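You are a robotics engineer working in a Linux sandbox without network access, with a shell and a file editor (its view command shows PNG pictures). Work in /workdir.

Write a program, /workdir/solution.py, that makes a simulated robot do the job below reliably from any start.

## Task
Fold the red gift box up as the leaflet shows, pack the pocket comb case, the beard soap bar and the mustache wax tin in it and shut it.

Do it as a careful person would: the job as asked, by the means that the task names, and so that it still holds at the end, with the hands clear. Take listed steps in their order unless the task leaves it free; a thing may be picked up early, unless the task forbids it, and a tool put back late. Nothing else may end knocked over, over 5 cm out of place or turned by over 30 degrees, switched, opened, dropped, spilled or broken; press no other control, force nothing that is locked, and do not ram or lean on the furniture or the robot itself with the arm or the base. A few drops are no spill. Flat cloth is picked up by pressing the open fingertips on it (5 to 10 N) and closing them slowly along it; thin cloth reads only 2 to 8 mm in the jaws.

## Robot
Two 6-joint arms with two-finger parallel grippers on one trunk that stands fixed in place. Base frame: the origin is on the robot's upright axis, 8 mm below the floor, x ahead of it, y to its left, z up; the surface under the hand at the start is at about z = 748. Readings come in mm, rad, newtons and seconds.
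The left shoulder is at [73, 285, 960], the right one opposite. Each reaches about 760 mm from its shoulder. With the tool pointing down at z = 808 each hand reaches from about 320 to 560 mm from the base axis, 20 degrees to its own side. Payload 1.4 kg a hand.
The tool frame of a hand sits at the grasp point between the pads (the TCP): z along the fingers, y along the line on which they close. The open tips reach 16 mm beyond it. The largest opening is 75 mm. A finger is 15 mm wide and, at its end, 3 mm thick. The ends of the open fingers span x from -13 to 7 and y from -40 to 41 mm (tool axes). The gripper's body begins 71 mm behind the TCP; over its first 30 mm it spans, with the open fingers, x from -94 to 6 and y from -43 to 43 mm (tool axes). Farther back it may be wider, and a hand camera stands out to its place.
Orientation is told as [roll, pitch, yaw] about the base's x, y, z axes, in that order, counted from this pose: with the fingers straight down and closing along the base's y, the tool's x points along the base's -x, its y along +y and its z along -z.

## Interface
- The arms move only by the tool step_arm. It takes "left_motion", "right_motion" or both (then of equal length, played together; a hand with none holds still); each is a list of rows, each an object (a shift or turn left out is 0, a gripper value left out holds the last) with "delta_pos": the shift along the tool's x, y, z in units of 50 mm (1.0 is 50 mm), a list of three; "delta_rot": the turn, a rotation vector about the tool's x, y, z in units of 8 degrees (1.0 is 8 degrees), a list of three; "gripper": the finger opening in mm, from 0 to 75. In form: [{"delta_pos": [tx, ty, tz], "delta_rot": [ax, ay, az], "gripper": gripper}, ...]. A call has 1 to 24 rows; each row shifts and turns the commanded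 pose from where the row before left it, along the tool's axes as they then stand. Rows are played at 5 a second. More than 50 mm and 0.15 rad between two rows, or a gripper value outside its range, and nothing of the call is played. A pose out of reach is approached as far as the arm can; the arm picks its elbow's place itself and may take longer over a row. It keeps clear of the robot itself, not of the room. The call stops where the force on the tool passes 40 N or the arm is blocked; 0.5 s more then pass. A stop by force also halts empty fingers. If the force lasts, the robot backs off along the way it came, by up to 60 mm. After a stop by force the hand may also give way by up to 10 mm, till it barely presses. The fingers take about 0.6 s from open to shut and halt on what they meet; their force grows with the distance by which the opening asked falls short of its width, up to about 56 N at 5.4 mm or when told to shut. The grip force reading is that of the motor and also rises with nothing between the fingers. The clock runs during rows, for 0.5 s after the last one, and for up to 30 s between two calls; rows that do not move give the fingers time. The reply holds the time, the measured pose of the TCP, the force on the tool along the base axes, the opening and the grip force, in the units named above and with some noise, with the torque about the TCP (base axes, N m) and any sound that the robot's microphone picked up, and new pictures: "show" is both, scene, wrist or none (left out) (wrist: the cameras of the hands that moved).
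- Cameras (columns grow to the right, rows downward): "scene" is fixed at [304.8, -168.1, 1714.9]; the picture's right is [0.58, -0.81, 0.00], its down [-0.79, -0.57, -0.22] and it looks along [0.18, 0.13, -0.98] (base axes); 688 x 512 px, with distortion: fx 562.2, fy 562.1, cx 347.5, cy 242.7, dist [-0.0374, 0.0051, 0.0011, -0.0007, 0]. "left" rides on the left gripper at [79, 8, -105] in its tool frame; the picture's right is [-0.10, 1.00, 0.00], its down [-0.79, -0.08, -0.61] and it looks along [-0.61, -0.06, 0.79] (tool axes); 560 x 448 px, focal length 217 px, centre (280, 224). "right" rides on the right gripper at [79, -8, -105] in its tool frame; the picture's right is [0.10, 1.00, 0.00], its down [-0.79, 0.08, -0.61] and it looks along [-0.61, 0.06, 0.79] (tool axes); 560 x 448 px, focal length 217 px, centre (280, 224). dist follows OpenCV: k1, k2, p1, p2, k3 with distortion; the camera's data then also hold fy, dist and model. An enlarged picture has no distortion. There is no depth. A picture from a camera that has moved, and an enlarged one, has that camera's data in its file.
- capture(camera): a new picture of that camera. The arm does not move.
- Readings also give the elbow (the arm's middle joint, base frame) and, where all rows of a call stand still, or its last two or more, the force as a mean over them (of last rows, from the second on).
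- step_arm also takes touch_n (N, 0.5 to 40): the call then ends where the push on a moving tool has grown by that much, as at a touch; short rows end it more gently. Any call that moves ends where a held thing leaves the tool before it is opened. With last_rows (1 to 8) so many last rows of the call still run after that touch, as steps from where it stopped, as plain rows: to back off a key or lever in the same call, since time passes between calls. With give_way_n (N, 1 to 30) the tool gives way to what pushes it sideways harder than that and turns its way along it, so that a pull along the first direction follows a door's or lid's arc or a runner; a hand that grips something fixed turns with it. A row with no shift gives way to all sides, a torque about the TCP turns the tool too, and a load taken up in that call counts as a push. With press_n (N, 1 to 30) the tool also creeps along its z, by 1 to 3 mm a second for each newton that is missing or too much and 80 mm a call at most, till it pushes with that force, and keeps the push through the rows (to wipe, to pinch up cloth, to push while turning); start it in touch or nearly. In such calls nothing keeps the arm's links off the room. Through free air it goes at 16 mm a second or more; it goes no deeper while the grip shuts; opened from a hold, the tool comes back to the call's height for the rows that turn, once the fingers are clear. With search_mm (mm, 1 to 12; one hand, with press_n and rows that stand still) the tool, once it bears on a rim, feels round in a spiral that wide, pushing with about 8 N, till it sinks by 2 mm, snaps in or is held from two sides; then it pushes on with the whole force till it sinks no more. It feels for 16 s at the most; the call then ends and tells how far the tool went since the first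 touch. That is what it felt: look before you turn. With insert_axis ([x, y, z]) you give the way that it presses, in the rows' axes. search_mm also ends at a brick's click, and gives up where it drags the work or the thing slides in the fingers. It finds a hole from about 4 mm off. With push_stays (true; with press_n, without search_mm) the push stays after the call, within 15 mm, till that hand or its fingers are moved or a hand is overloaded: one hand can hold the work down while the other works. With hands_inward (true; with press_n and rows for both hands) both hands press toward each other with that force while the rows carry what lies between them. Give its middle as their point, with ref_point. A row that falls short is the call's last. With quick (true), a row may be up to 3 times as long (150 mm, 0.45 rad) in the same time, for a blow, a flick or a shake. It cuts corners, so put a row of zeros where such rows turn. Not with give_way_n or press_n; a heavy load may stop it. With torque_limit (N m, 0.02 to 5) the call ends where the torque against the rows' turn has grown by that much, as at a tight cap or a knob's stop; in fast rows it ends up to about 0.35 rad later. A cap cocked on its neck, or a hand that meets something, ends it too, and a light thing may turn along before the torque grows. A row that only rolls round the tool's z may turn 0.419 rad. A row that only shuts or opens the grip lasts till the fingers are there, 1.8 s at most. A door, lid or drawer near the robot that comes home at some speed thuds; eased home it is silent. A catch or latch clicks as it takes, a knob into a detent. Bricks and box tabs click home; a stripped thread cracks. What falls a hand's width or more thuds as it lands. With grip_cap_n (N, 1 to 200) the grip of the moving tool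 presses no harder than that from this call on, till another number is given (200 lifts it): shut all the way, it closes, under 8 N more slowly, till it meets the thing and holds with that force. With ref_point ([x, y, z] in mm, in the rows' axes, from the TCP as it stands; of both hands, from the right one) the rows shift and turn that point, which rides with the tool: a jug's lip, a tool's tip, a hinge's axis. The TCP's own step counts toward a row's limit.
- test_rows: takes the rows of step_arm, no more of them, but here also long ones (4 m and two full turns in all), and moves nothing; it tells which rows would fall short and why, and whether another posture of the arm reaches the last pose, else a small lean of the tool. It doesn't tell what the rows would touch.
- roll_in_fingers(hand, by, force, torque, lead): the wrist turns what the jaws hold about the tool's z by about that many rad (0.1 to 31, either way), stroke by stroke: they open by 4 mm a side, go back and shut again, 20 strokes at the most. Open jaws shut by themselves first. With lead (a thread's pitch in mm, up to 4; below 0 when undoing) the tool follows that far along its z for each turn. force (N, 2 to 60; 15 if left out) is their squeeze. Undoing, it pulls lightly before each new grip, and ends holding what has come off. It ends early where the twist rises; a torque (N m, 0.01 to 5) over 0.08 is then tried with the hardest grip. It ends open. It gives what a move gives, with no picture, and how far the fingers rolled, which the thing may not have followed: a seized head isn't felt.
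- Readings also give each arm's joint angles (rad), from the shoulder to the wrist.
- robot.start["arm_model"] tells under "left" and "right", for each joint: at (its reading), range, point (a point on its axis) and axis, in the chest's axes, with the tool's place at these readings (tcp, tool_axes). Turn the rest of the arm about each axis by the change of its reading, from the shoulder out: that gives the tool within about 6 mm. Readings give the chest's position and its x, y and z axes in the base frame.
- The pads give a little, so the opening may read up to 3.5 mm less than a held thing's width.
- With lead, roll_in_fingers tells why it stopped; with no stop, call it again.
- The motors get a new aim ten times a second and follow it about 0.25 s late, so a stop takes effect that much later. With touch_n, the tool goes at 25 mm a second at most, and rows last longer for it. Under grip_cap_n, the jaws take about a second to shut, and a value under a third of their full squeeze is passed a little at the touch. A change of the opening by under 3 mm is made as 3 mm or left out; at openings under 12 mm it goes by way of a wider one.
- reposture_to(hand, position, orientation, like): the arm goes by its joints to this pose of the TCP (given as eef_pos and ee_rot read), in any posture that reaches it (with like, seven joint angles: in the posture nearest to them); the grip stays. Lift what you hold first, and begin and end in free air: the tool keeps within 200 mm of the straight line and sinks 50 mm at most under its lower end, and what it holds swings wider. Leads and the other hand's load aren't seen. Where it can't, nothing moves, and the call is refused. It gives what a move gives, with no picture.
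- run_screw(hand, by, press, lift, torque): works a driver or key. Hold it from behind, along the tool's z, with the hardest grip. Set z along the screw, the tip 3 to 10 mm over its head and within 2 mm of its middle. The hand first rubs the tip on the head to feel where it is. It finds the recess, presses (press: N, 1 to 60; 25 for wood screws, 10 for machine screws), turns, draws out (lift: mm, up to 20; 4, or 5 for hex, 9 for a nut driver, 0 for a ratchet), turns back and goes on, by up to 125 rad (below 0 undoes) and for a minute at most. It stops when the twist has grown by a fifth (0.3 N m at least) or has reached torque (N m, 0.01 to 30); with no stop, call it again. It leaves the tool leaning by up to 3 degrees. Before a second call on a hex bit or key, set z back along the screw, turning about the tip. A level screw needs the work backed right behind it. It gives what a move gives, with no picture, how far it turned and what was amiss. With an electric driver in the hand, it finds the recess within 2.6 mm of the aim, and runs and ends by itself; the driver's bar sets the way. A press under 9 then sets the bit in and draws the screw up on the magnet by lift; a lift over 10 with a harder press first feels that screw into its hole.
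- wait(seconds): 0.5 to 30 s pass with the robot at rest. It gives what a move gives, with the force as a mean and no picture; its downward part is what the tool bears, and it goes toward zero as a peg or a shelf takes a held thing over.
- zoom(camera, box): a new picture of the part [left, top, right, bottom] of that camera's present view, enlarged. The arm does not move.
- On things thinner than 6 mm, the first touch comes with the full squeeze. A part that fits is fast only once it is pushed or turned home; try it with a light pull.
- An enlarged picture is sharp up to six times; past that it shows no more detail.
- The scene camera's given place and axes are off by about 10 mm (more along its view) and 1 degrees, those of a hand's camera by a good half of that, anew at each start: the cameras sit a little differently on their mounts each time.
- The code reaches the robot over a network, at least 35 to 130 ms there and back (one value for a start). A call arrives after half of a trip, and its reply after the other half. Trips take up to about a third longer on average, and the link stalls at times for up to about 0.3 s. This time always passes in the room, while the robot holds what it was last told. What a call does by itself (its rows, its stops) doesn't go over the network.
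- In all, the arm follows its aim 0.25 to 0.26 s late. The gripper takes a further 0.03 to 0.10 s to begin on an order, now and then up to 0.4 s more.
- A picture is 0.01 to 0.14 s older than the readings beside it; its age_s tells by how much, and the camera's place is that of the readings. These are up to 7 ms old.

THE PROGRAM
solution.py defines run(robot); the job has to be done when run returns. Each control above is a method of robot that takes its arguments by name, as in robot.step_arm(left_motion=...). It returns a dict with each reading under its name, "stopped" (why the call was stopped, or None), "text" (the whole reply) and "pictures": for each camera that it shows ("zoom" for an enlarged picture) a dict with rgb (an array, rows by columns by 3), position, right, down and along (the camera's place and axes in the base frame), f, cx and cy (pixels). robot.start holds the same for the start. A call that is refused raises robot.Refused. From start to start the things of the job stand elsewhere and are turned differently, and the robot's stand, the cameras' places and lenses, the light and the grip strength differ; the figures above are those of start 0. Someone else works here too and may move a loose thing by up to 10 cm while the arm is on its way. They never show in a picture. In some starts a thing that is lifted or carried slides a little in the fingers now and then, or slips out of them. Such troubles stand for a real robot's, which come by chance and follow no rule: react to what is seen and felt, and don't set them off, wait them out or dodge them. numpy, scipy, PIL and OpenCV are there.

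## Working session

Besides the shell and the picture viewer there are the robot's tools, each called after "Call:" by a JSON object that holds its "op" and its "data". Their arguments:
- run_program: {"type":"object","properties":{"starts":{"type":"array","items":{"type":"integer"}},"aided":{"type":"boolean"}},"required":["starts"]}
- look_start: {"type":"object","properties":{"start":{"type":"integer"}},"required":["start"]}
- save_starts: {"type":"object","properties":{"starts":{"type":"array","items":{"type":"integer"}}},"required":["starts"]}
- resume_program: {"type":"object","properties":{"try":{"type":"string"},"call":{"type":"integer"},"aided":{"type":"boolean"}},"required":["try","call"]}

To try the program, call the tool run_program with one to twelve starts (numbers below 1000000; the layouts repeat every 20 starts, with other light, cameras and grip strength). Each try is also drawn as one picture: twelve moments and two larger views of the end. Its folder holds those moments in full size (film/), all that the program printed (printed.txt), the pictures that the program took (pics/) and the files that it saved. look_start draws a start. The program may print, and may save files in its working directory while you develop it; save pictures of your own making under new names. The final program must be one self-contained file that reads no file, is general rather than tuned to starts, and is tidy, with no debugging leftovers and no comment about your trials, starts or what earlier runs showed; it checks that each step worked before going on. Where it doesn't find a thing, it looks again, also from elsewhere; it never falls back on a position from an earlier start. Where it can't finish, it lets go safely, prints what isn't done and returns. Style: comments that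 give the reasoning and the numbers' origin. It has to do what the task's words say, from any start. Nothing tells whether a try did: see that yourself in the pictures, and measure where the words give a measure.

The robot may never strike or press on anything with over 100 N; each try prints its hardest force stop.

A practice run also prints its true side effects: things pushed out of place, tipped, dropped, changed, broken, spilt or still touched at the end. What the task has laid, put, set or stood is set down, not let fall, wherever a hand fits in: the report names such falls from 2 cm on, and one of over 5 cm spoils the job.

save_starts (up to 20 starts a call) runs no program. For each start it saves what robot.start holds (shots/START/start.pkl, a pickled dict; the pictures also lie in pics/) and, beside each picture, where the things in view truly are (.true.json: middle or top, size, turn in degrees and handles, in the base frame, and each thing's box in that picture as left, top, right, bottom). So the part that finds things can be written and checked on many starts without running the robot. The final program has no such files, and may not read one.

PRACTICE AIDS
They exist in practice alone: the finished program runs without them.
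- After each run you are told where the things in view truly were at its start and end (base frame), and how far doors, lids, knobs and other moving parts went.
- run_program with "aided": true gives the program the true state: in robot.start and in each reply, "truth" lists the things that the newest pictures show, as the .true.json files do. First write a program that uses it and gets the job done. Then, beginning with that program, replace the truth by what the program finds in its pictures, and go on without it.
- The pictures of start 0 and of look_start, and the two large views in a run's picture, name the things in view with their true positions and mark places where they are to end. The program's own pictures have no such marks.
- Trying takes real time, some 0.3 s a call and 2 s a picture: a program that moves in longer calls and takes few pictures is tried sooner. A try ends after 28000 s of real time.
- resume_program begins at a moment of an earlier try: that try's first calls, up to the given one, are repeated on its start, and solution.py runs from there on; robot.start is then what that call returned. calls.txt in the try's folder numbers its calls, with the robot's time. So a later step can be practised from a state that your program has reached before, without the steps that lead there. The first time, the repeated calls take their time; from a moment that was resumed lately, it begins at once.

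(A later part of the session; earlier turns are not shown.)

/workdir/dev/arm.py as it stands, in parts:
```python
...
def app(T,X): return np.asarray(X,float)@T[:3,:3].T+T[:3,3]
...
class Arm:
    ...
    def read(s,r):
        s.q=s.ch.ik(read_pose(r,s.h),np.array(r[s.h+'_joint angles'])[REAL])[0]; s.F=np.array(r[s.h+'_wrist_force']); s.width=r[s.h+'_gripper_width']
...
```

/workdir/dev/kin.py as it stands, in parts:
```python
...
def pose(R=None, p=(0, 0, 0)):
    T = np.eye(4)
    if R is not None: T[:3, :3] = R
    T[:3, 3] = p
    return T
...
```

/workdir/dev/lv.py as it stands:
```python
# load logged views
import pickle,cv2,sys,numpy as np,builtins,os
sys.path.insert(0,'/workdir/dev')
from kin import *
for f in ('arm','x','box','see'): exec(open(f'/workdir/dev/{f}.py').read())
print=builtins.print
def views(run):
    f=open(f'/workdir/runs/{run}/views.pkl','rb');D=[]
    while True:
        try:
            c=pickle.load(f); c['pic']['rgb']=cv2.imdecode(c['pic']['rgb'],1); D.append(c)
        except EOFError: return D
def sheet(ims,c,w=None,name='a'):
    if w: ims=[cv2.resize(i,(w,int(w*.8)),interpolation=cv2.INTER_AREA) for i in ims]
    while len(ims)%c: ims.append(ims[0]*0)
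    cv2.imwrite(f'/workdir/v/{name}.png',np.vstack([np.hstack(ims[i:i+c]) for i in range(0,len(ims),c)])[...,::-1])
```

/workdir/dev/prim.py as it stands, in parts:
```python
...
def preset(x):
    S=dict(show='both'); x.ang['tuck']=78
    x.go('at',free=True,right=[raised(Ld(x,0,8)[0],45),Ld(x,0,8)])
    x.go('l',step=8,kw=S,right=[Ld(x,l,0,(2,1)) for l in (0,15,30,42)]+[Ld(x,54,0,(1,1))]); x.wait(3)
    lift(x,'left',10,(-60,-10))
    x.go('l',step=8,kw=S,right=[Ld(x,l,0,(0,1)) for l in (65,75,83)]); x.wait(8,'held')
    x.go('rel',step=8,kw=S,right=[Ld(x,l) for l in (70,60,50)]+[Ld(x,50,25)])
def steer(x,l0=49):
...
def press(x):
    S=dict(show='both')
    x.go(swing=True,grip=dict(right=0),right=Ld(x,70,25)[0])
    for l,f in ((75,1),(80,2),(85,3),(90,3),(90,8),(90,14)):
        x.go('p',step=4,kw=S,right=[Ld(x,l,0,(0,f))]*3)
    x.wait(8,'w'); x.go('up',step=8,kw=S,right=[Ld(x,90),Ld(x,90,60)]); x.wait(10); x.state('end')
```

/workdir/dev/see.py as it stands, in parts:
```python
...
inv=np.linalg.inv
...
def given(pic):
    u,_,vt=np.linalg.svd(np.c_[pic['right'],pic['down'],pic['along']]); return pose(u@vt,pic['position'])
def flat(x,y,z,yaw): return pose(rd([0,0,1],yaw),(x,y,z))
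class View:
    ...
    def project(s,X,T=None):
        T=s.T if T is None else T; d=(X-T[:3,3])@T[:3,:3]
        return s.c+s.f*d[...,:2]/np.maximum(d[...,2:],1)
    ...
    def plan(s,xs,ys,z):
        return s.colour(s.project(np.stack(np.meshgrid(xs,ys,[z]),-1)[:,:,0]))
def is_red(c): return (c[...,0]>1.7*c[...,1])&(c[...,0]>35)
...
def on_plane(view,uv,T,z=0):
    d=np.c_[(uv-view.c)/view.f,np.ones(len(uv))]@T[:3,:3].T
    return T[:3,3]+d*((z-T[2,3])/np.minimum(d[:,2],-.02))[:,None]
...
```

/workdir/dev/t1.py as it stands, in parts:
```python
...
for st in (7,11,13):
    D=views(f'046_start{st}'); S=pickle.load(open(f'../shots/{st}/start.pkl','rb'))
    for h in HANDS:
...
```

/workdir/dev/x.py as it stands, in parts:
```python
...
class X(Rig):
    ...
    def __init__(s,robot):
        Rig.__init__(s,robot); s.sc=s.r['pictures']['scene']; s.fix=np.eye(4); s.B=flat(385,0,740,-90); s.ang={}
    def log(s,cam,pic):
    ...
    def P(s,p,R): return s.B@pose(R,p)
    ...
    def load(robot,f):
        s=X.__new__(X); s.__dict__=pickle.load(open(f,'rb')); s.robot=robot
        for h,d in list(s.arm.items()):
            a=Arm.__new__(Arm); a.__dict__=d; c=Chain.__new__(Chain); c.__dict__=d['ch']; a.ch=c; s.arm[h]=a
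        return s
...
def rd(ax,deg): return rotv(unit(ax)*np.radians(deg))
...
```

View /workdir/v/a.png

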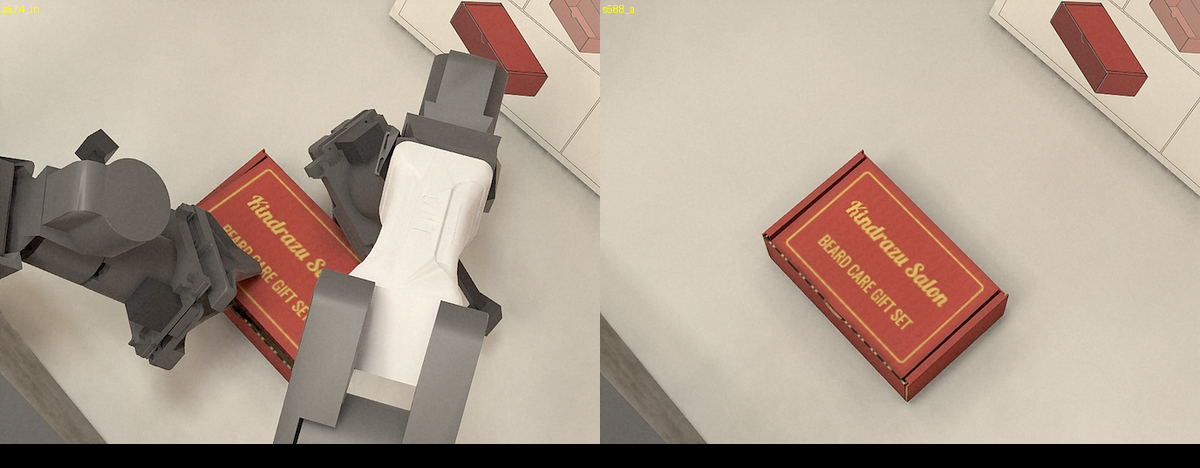

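```bash
cd /workdir
cp -r dev /workdir/dev_bak094; sed -n 1,400p runs/094_start2/calls.txt | tail -3; cat dev/lay.py
```

```text
398 723.9 s capture
399 727.4 s step_arm
400 728.3 s step_arm
exec(open('/workdir/dev/lv.py').read())
import json,glob
ims=[]
for st in range(20):
    T={}
    for f in glob.glob(f'../shots/{st}/pics/*.true.json'):
        d=json.load(open(f)); 
        for t in (d if isinstance(d,list) else d.get('things',d)): T[t['name']]=t
    if st==0: print([ (k,v) for k,v in T.items() if not k.startswith('red gift box ')])
    im=np.full((270,400,3),235,'u1'); px=lambda P:np.int32(np.c_[200-np.array(P)[:,1]/2.8-25,290-np.array(P)[:,0]/2.8])
    b=T['red gift box']; B=flat(*b['centre'][:2],0,b['yaw']); cv2.fillPoly(im,[px(app(B,np.c_[OUTLINE,0*OUTLINE[:,0]]))],(200,60,60))
    for n,(l,w),c in (('pocket comb case',(105,34),(180,140,60)),('beard soap bar',(72,46),(40,130,60)),('mustache wax tin',(46,46),(0,0,0))):
        if n in T: t=T[n]; cv2.fillPoly(im,[px(app(flat(*t['centre'],t['yaw']),[(l/2,w/2,0),(-l/2,w/2,0),(-l/2,-w/2,0),(l/2,-w/2,0)]))],c)
    for xx in (200,400,600): cv2.polylines(im,[px([(xx,-700),(xx,700)])],0,(160,160,160))
    for yy in (-285,0,285): cv2.polylines(im,[px([(0,yy),(900,yy)])],0,(160,160,160))
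    cv2.putText(im,f"{st} {int(b['centre'][0])},{int(b['centre'][1])} {b['yaw']:.0f}",(4,16),0,.55,(0,0,0)); im[:,-2:]=0; im[-2:]=0; ims.append(im)
sheet(ims,4)
```

```bash
cd /workdir/dev; cat lv.py; cat > lay2.py <<'E'
exec(open('/workdir/dev/lv.py').read())
ims=[]
for st in range(20):
    S=pickle.load(open(f'../shots/{st}/start.pkl','rb')); p=S['pictures']['scene']; v=View(p,given(p))
    xs=np.arange(850,50,-3.3); ys=np.arange(650,-700,-3.3)
    im=np.ascontiguousarray(v.plan(xs,ys,740).transpose(1,0,2)).astype('u1')
    for xx in (200,400,600): im[int((850-xx)/3.3),::4]=(0,0,255)
    for yy in (-400,0,400): im[::4,int((650-yy)/3.3)]=(0,0,255)
    cv2.putText(im,f"{st}",(4,16),0,.55,(0,255,0)); ims.append(im)
    if st<4: print(p['position'],p['right'],p['along'],p['f'])
sheet(ims,4)
E
python3 lay2.py
```

```text
# load logged views
import pickle,cv2,sys,numpy as np,builtins,os
sys.path.insert(0,'/workdir/dev')
from kin import *
for f in ('arm','x','box','see'): exec(open(f'/workdir/dev/{f}.py').read())
print=builtins.print
def views(run):
    f=open(f'/workdir/runs/{run}/views.pkl','rb');D=[]
    while True:
        try:
            c=pickle.load(f); c['pic']['rgb']=cv2.imdecode(c['pic']['rgb'],1); D.append(c)
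        except EOFError: return D
def sheet(ims,c,w=None,name='a'):
    if w: ims=[cv2.resize(i,(w,int(w*.8)),interpolation=cv2.INTER_AREA) for i in ims]
    while len(ims)%c: ims.append(ims[0]*0)
    cv2.imwrite(f'/workdir/v/{name}.png',np.vstack([np.hstack(ims[i:i+c]) for i in range(0,len(ims),c)])[...,::-1])
[ 304.8 -168.1 1714.9] [ 0.6 -0.8  0. ] [ 0.2  0.1 -1. ] 562.2
[  46.4 -294.8 2073.3] [ 0.6 -0.8  0. ] [ 0.3  0.2 -0.9] 683.4
[ 168.2 -256.  1771.4] [ 0.7 -0.7  0. ] [ 0.2  0.2 -0.9] 549.7
[  -9.8  226.6 2009.3] [-0.5 -0.9  0. ] [ 0.3 -0.1 -1. ] 683.4
```

View /workdir/v/a.png

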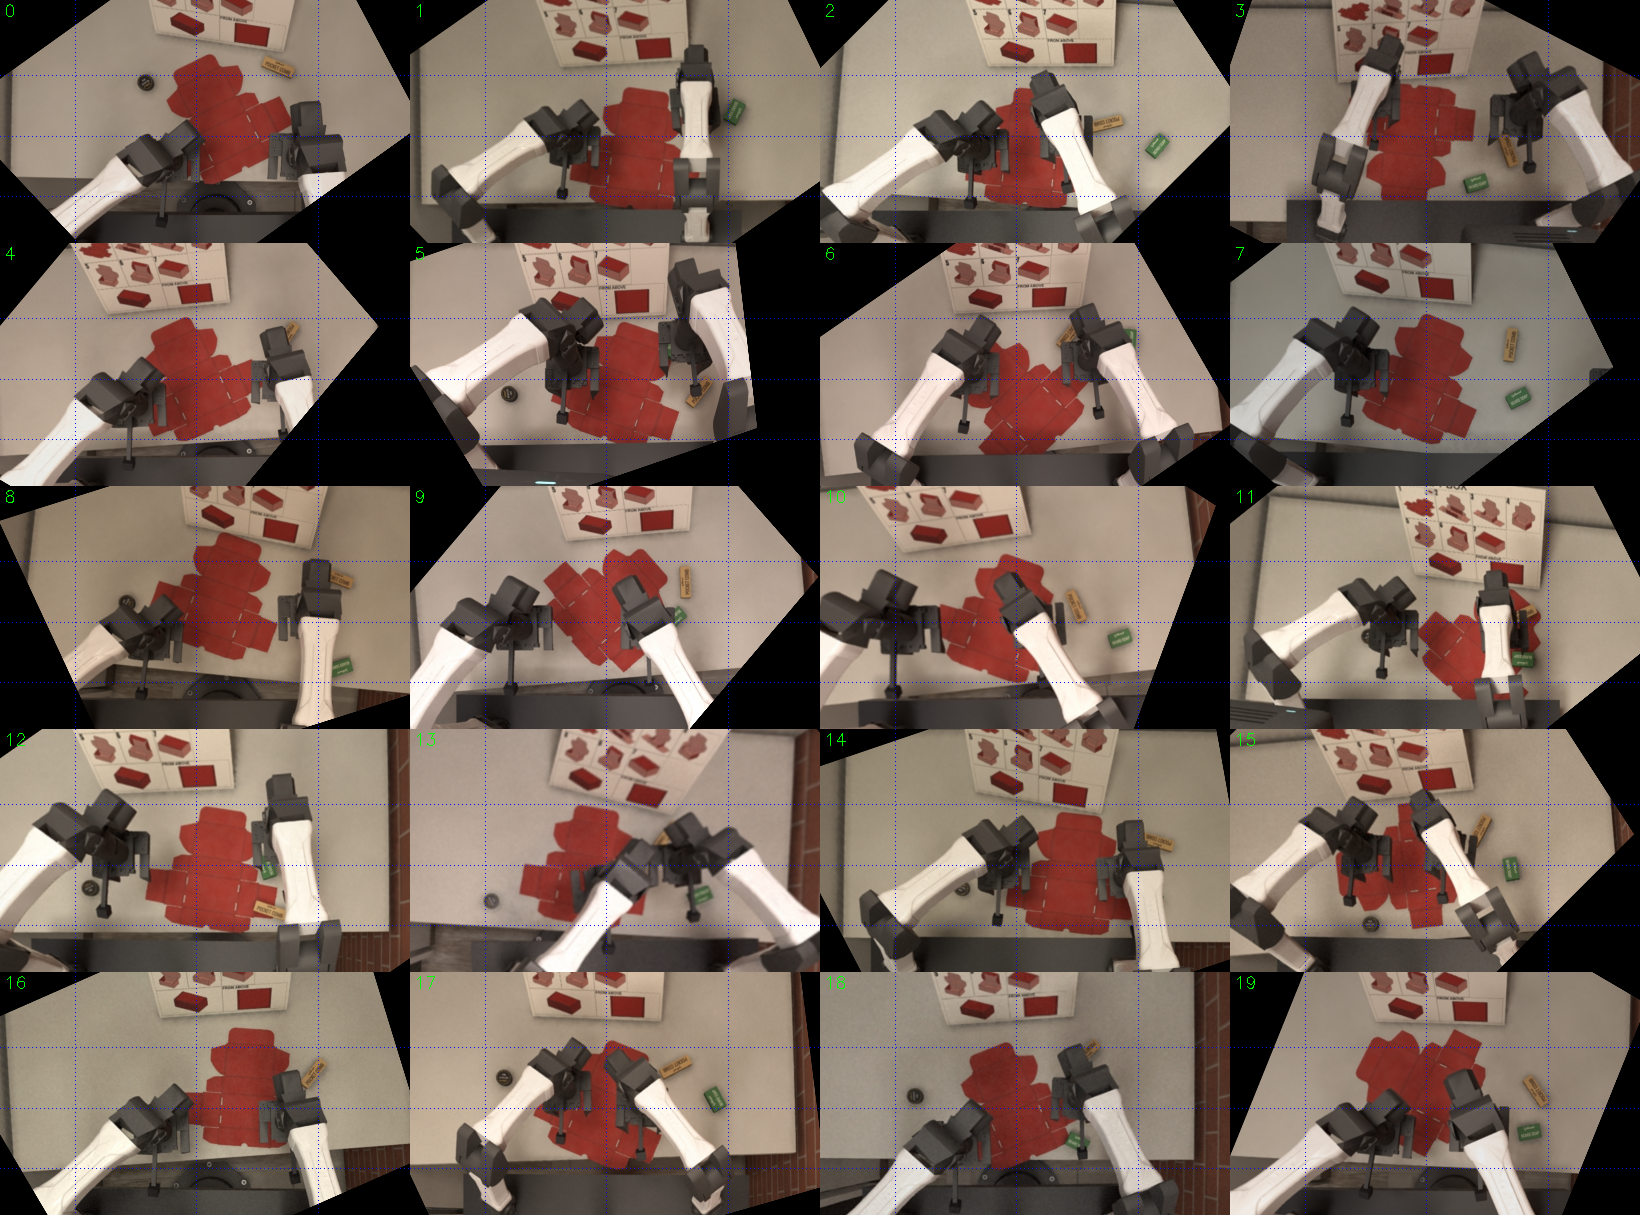

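```bash
cd /workdir/dev; cat > lf.py <<'E'
exec(open('/workdir/dev/lv.py').read())
ims=[]
for st in (2,11,3,13):
    S=pickle.load(open(f'../shots/{st}/start.pkl','rb')); ims.append(S['pictures']['scene']['rgb'])
sheet(ims,2)
import json,glob
print({t['name'] for f in glob.glob('../shots/*/pics/*.true.json') for d in [json.load(open(f))] for t in (d if isinstance(d,list) else d['things'])})
E
python3 lf.py
```

```text
{'red gift box right wall top', 'red gift box inside', 'pocket comb case', 'red gift box right front ear', 'red gift box back wall', 'red gift box left outer wall', 'red gift box lid', 'red gift box tuck flap', 'beard soap bar', 'red gift box left wall top', 'red gift box right inner wall', 'red gift box', 'mustache wax tin', 'red gift box left back ear', 'red gift box left inner wall', 'red gift box right back ear', 'red gift box right lid wing', 'red gift box right outer wall', 'red gift box front wall', 'red gift box left lid wing', 'red gift box left front ear'}
```

View /workdir/v/a.png

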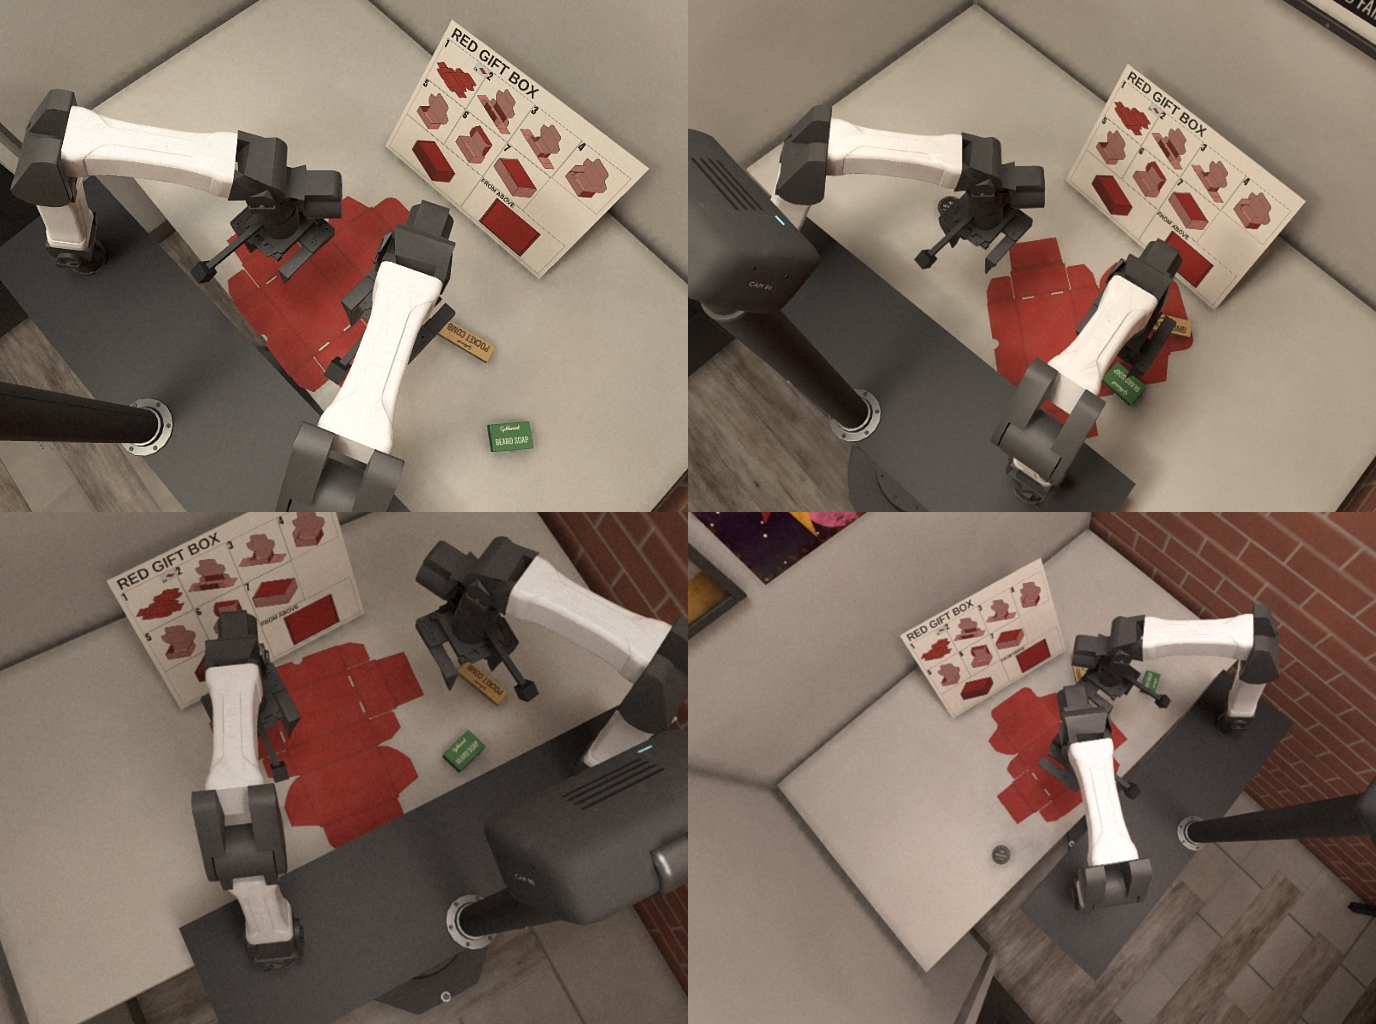

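```bash
cd /workdir/dev; cat > lf.py <<'E'
exec(open('/workdir/dev/lv.py').read())
import json
C={2:[(386,147),(541,276),(649,170),(452,20)],11:[(378,179),(528,308),(617,202),(440,65)],13:[(262,205),(371,143),(353,46),(208,122)]}
for st,c in C.items():
    S=pickle.load(open(f'../shots/{st}/start.pkl','rb')); p=S['pictures']['scene']; v=View(p,given(p))
    d=json.load(open(f'../shots/{st}/pics/000_scene.true.json')); z=[t for t in (d if isinstance(d,list) else d['things']) if t['name']=='red gift box'][0]['foot_top_z'][0]
    K=np.array([[p['f'],0,p['cx']],[0,p['f'],p['cy']],[0,0,1]]); D=np.array(p['dist'])
    und=lambda c:cv2.undistortPoints(np.array(c,float)[:,None],K,D,P=K)[:,0]
    F=lambda q:flat(q[0],q[1],z,q[2])@pose(rd([1,0,0],q[3]))
    r=least_squares(lambda q:(v.project(app(F(q),[(-q[4]/2,0,0),(q[4]/2,0,0),(q[4]/2,q[5],0),(-q[4]/2,q[5],0)]))-und(c)).ravel(),[600,0,-90,40,420,300]); print(st,r.x,r.cost,p['position'])
    n,lab,stt,cen=cv2.connectedComponentsWithStats(is_red(v.rgb).astype('u1'))
    for i in range(1,n):
        if 100<stt[i,4]<3000: P=on_plane(v,und(np.argwhere(lab==i)[:,::-1]),inv(F(r.x))@v.T); print('   ',stt[i,4],P.mean(0)[:2],P.min(0)[:2],P.max(0)[:2])
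for st in range(20): print(st,pickle.load(open(f'../shots/{st}/start.pkl','rb'))['pictures']['scene']['position'],end='; ')
E
python3 lf.py
```

```text
2 [ 638.4 -113.2  -89.3   62.   411.1  299.1] 1.628207452212437 [ 168.2 -256.  1771.4]
    647 [-145.9  216.8] [-191.   194.4] [-110.2  239.5]
    137 [-51.7 160.7] [-70.2 145.5] [-26.2 172.2]
    969 [-102.    47.4] [-151.8   10.9] [-52.3  83.3]
    488 [ 46.9 145.2] [  7.7 124.3] [ 86.4 166.2]
    1573 [97.4 41.6] [44.4  6.5] [149.2  75.1]
11 [ 542.3 -164.9  -96.7   57.8  416.7  291.1] 0.2554639322976825 [ -57.4 -370.  2026. ]
    530 [-147.5  209.5] [-192.  188.] [-112.8  231.4]
    114 [-51.2 154.4] [-69.7 140.2] [-25.8 165.4]
    877 [-101.    44.2] [-151.3   10.2] [-51.2  78. ]
    431 [ 48.4 139.4] [  9.3 120. ] [ 87.8 159.5]
    1066 [109.   44.6] [46.7  6.1] [150.9  71.6]
    563 [137.1 -60.1] [ 107.3 -102.4] [175.9 -18.8]
    1017 [ 194.3 -188.7] [ 170.4 -282. ] [224.2 -91.2]
    137 [ 128.  -280.7] [ 108.8 -321.3] [ 153.7 -265.1]
    110 [ 136.5 -384.4] [ 121.1 -410.9] [ 153.9 -370.2]
    297 [  70.  -563.7] [  32.3 -587.2] [ 106.2 -537.6]
13 [ 622.3    8.8 -105.3   69.4  395.5  325.6] 0.6723292577881648 [ 224.4  305.3 1818.3]
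    580 [-336.7  647.1] [-362.2  616.6] [-296.1  669.9]
    110 [-278.7  626. ] [-291.9  617.7] [-266.4  634.9]
    1403 [-211.8  575.9] [-284.2  549.5] [-133.   618.8]
    231 [501.4 285.5] [446.9 239.3] [557.1 330.4]
    524 [806.  144.4] [699.8  32.9] [921.9 230.6]
    704 [1335.6  -69.6] [1170.4 -241.7] [1527.8   38.7]
    484 [1652.8 -150.6] [1445.8 -270. ] [1868.5  -49. ]
    227 [436.9 297.6] [388.3 248. ] [477.4 348.9]
    678 [1073.2   13.8] [ 892.1 -137.2] [1243.6  138.1]
    274 [659.5 199.8] [592.5 128.9] [737.4 254.2]
    809 [-320.1  593.1] [-356.6  568.8] [-254.8  617.6]
    185 [654.2 137.4] [610.6  90.9] [706.6 177.8]
    205 [827.5  52.4] [769.4 -10.4] [903.3 109.4]
    138 [1683.9 -328. ] [1582.5 -381.9] [1763.  -265.4]
    590 [1145.5 -142.5] [ 985.3 -334.5] [1347.4    7.6]
    328 [1394.2 -239. ] [1293.8 -345.1] [1515.8 -154.5]
    206 [621.6  99.8] [561.8  38.9] [683.2 163.1]
    216 [757.6  32.6] [698.6 -25. ] [823.   86.5]
    307 [1010.6 -125.9] [ 865.9 -239.7] [1127.    -8.3]
    357 [1724.5 -492.7] [1505.5 -674.2] [1914.2 -328.5]
    159 [780.4 -59. ] [ 724.2 -134.5] [866.8   5.9]
    301 [ 994.  -197.3] [ 900.  -310.7] [1113.2  -99.3]
    876 [2010.4 -876.5] [ 1589.2 -1348.5] [2601.9 -524.7]
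    436 [1598.5 -658.2] [1310.6 -933.3] [1926.7 -397.7]
    213 [ 59.  160.7] [ 21.3 139.9] [ 94.9 181.6]
    691 [ 1922.9 -1115. ] [ 1456.8 -1706.7] [2534.6 -636.5]
    298 [-132.8  232.8] [-172.8  211.2] [-99.4 255.1]
    566 [113.1  52.6] [62.4 14.9] [165.2  88.5]
    368 [ 2748.2 -1712.3] [ 2146.4 -2517. ] [ 3617.1 -1178. ]
    604 [ 2417.7 -1788. ] [ 1763.4 -2903.6] [ 3481.5 -1104.9]
    194 [ 1880.6 -1366.5] [ 1673.8 -1633.8] [ 2141.1 -1129.9]
    414 [-83.8  51.8] [-131.7   15.3] [-34.9  88.1]
    294 [ 3582.4 -2768.9] [ 2645.9 -4125.5] [ 4944.1 -1885.6]
    439 [ 2106.  -1785.9] [ 1583.3 -2640.5] [ 2855.7 -1150.9]
    446 [ 3320.9 -2987.3] [ 2225.6 -5102.7] [ 5173.5 -1793.6]
    214 [ 416.3 -658. ] [ 376.3 -758.1] [ 467.  -531.4]
    235 [ 3051.1 -3124.5] [ 2417.9 -4287. ] [ 4009.6 -2325.8]
    161 [ 3582.1 -3533.1] [ 3010.1 -4442.8] [ 4314.6 -2901.7]
    363 [ 3896.9 -4453.8] [ 2484.1 -7902.6] [ 6529.5 -2638.2]
    186 [ 6799.4 -7346.5] [  4428.5 -12545.3] [11226.7 -4487.3]
    126 [ 9071.6 -9433.3] [  6250.4 -14931.8] [13864.1 -6354.9]
    161 [ 3359.1 -4211.3] [ 2390.  -6079.8] [ 4686.2 -2805.4]
    319 [  9052.  -10618.5] [  4517.1 -31711.3] [26016.9 -4979.1]
    229 [ 6266.8 -7973.3] [  3493.2 -15647.5] [11885.7 -4208.3]
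    135 [ 2855.4 -3889.3] [ 2325.6 -5071.3] [ 3633.5 -3037.9]
    107 [ 11849.3 -14880.1] [  8014.6 -23817.7] [18906.1 -9933.1]
    110 [ 3641.8 -5352.3] [ 2755.4 -7307. ] [ 4857.5 -3913.1]
    112 [ 26697.6 -44369.9] [ 26006.6 -45221.8] [ 27423.9 -43535.8]
    174 [ 28482.8 -45672.8] [ 27554.2 -46970.1] [ 29452.2 -44381.9]
    104 [ 30675.2 -45601.1] [ 30042.3 -46361. ] [ 31255.  -44965.2]
    125 [ 26327.4 -45209.6] [ 25583.3 -46351.8] [ 27195.3 -44017.5]
    179 [ 28197.4 -46873.8] [ 27226.3 -48112.2] [ 29230.7 -45520.6]
    140 [ 27773.4 -47616.4] [ 26971.1 -48593.2] [ 28584.5 -46584.1]
0 [ 304.8 -168.1 1714.9]; 1 [  46.4 -294.8 2073.3]; 2 [ 168.2 -256.  1771.4]; 3 [  -9.8  226.6 2009.3]; 4 [ 253.2 -148.3 1763.1]; 5 [  32.8  -97.8 1692.4]; 6 [ 198.2  -10.8 1833.4]; 7 [ 133.5 -198.9 1802.2]; 8 [ 241.8 -230.8 1793.6]; 9 [ 272.  -136.1 1708.2]; 10 [ 250.  -214.4 1734.4]; 11 [ -57.4 -370.  2026. ]; 12 [ 162.8 -193.6 1749.2]; 13 [ 224.4  305.3 1818.3]; 14 [ 134.4 -154.1 1789.5]; 15 [  30.6 -325.6 2003.8]; 16 [ 261.5 -114.2 1777.2]; 17 [  47.6 -110.7 2067.4]; 18 [ 282.5  -54.  1766.5]; 19 [ 270.3 -214.3 1736.5]; 
```

```bash
cd /workdir/runs; for r in 041 044 049 071 079 080 083 085 087 089; do echo "## $r"; awk '/^def run\(/{p=1} p' ${r}_start2/solution.py | tail -n +2 | cut -c1-330; done; python3 - <<'E'
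import pickle
S=pickle.load(open('/workdir/shots/2/start.pkl','rb')); print([k for k in S]); print({k:(v if k!='rgb' else 0) for k,v in S['pictures']['left'].items()}); print(S['chest position'])
E
grep -h '!!' */o.txt | sed 's/[0-9.-]\+/N/g' | cut -c1-260 | sort | uniq -c | sort -rn | head -12
```

```text
## 041
    x=X.load(robot,'/workdir/runs/030_start2/a.pkl'); P=x.P; W=x.W; S=dict(show='both'); x.ang={}
    raise_back(x); lift(x,'left',30,(-60,0)); x.go(right=P([220,100,110],O(70,-5)))
    look(x); drag(x,(385,0,-90),(170,-10)); x.save('a')
    x.go(right=P([170,-60,70],ori(340,20,350)))
    hold(x,'left',(-28,22),ori(180,42,180),17,True,44); look(x)
    pop(x,'right','front wall',(50,-113.4),270,-1,57.4,N=10)
    pop(x,'right','front wall',(50,-113.4),270,-1,57.4,N=6,ws=(15,30,45,60),again=True); x.ang['front']=30
    x.go(right=P([80,-100,90],OE(270,-1,6,-20)))
    hold(x,'left',(-182,0),ori(180,40,180),16,g=70); look(x); x.state(); x.save('b')
    over_back(x); look(x); x.ang['back']=angs(x).get('back wall',92); iron(x); x.go(swing=True,right=P([150,-90,80],ori(0,20,0))); look(x)
    over_front(x); x.go(right=P([190,-90,80],ori(340,40,0))); look(x); x.state(); x.save('c')
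    ears(x,'right'); x.snap('e'); x.state(); x.save('d')
## 044
    x=X.load(robot,'/workdir/runs/041_start2/a.pkl'); P=x.P; W=x.W; S=dict(show='both')
    x.go(right=P([170,-60,70],ori(340,20,350)))
    hold(x,'left',(-28,22),ori(180,42,180),17,True,44); look(x)
    pop(x,'right','front wall',(50,-113.4),270,-1,57.4,N=10)
    pop(x,'right','front wall',(50,-113.4),270,-1,57.4,N=6,ws=(15,30,45,60,70),again=True); x.ang['front']=30
    x.go(right=P([80,-100,90],OE(270,-1,6,-20)))
    hold(x,'left',(-20,30),ori(180,42,180),14,g=10); look(x); x.state(); x.save('a')
    over_front(x,angs(x).get('front wall',28)); x.go(right=P([150,-40,110],ori(340,30,0)))
    lift(x,'left',25,(-40,-20)); hold(x,'left',(-178,0),ori(180,40,180),16,g=70); look(x); x.state(); x.save('b')
    over_back(x); look(x); iron(x); look(x); x.state(); x.save('c')
    ears(x,'right'); x.snap('e'); x.state(); x.save('d')
## 049
    x=X.load(robot,'/workdir/runs/044_start2/a.pkl'); P=x.P
    x.go(right=P([150,-40,110],ori(340,30,0)))
    lift(x,'left',25,(-40,-20)); hold(x,'left',(-178,0),ori(180,40,180),16,g=70); look(x); x.state()
    over_back(x); look(x); iron(x); x.go(swing=True,right=P([150,-90,80],ori(0,20,0))); look(x); x.state(); x.save('a')
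    over_front(x,angs(x).get('front wall',24)); x.go(right=P([200,-60,90],ori(340,40,0))); look(x); x.state(); x.save('b')
    ear(x,'right','back'); x.go(right=P([200,-40,70],ori(320,45,350))); look(x); ear(x,'right','front'); x.snap('e'); x.state(); x.save('c')
## 071
    x=X.load(robot,'/workdir/runs/053_start2/a.pkl'); P=x.P; RH=ori(171,28,198)
    hold(x,'right',(178,0),mir(-1,ori(180,40,180)),14,True,70); lift(x,'left',60,(-40,0)); look(x); x.state()
    ear(x,'left','back'); x.go(left=P([-200,-40,70],mir(-1,ori(320,45,350)))); look(x); x.state()
    fear(x,'left'); x.go(left=P([-230,-60,70],mir(-1,ori(340,30,350)))); look(x); x.state(); x.save('a'); x.snap('a')
    lift(x,'right',80); x.go(right=P([43,-7,75],mir(-1,RH)),grip=dict(right=0)); hold(x,'right',(43,-7),mir(-1,RH),12); look(x); x.state()
    sidepops(x,'left'); side2(x,'left'); x.save('c'); x.snap('c')
## 079
    x=X.load(robot,'/workdir/runs/071_start2/a.pkl'); P=x.P; RH=ori(171,28,198)
    lift(x,'right',80); x.go(right=P([36,-7,75],mir(-1,RH)),grip=dict(right=0)); hold(x,'right',(36,-7),mir(-1,RH),12); look(x); x.state()
    sidepops(x,'left'); side2(x,'left')
    lift(x,'right',75); x.go(right=P([178,0,75],mir(-1,ori(180,40,180)))); hold(x,'right',(178,0),mir(-1,ori(180,40,180)),12,False,70); look(x)
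    roll(x,'left'); tophold(x,'left',15); lift(x,'left'); look(x); x.save('a')
    x.go(left=P([-36,-7,90],RH),grip=dict(left=0)); hold(x,'left',(-36,-7),RH,12); lift(x,'right',40,(30,0)); look(x)
    sidepops(x,'right'); side2(x,'right'); lift(x,'left',85); tophold(x,'left'); look(x); x.save('b'); roll(x,'right'); tophold(x,'right',15); lift(x,'right');lift(x,'left'); park(x); look(x); x.state(); x.save('c'); x.snap('c')
## 080
    x=X.load(robot,'/workdir/runs/079_start2/a.pkl'); P=x.P; x.ang.update({'left outer':90,'left top':90,'left inner':90,'back':87,'front':88,'lid':0})
    basehold(x,'left'); lift(x,'right',40,(30,0)); look(x)
    sidepops(x,'right'); side2(x,'right'); baseoff(x,'left'); via(x,'left',mir(-1,O(72,-20))); tophold(x,'left'); look(x); x.save('b'); roll(x,'right'); x.ang.update({'right outer':90,'right top':90,'right inner':90}); tophold(x,'right',15); lift(x,'right',30,(80,0));lift(x,'left',30,(-80,0)); park(x); look(x); x.state(); x.save
## 083
    x=X.load(robot,'/workdir/runs/080_start2/b.pkl')
    coin(x,'right'); x.save('a'); roll(x,'right'); tophold(x,'right',15); lift(x,'right',30,(30,0));lift(x,'left',30,(-30,0)); via(x,'right',DOWN@rd([0,0,1],-90)); via(x,'left',DOWN@rd([0,0,1],-90)); park(x); look(x); x.state(); x.save('c'); x.snap('c')
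## 085
    x=X.load(robot,'/workdir/runs/083_start2/c.pkl'); x.ang.update({'right wing':0,'back':90,'front':90,'lid':0}); x.mute=('wall','ear')
    for n in ITEMS: pack(x,n)
    look(x); x.save('a')
## 087
    x=X.load(robot,'/workdir/runs/085_start2/a.pkl')
    wing(x,'right'); look(x); wing(x,'left'); look(x); x.save('a'); tuck(x); look(x); x.save('b'); x.snap('a')
## 089
    x=X.load(robot,'/workdir/runs/087_start2/a.pkl')
    via(x,'left',mir(-1,O(72,-20))); tophold(x,'left',10,-30); tuck(x); look(x); x.save('b'); close(x); park(x); x.snap('a')
['stopped', 'text', 'time_s', 'left_eef_pos', 'left_ee_rot', 'left_wrist_force', 'left_wrist_torque', 'left_gripper_width', 'left_gripper_force', 'left_joint angles', 'left_elbow', 'right_eef_pos', 'right_ee_rot', 'right_wrist_force', 'right_wrist_torque', 'right_gripper_width', 'right_gripper_force', 'right_joint angles', 'right_elbow', 'chest position', 'chest axes', 'pictures', 'arm_model']
{'position': array([ 191.2,   45.3, 1054.4]), 'right': array([0.1013, 0.9948, 0.0018]), 'down': array([ 0.781 , -0.0807,  0.6193]), 'along': array([ 0.6162, -0.0613, -0.7852]), 'f': 217.0, 'cx': 280.0, 'cy': 224.0, 'age_s': 0.03, 'rgb': 0}
[0.0, -0.0, 960.0]
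      9   !! N ["right hand out of reach, approached as far as the arm can: row N (row N: the arm would meet the robot's body; short by N mm and N rad)"]
      8   !! N ['stopped in row N (right hand): the held thing left the tool; the commanded pose is now the measured one']
      6   !! N ['stopped in row N (right hand): the force on the tool passed its limit at N N (the readings are from after the stop); the commanded pose is now the measured one']
      3   !! N ['stopped in row N (left hand): the held thing left the tool; the commanded pose is now the measured one']
      3   !! N ['stopped in row N (left hand): the force on the tool passed its limit at N N (the readings are from after the stop); the commanded pose is now the measured one']
      3   !! N ['heard: click, click']
      2   !! N ['right hand out of reach, approached as far as the arm can: row N (row N: the arm would meet the other arm; short by N mm and N rad)']
      1   !! N ['right hand out of reach, approached as far as the arm can: row N (row N: the arm would meet the other arm; short by N mm and N rad)', 'stopped in row N (left hand): the held thing left the tool; the commanded pose is now the measured one']
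      1   !! N ['left hand out of reach, approached as far as the arm can: row N (row N: the arm would meet the other arm; short by N mm and N rad)']
      1   !! N ["right hand out of reach, approached as far as the arm can: row N (row N: the arm would meet the robot's body; short by N mm and N rad)", "stopped in row N (right hand): the arm was blocked (arm near the robot's body); the commanded pose is now the mea
```

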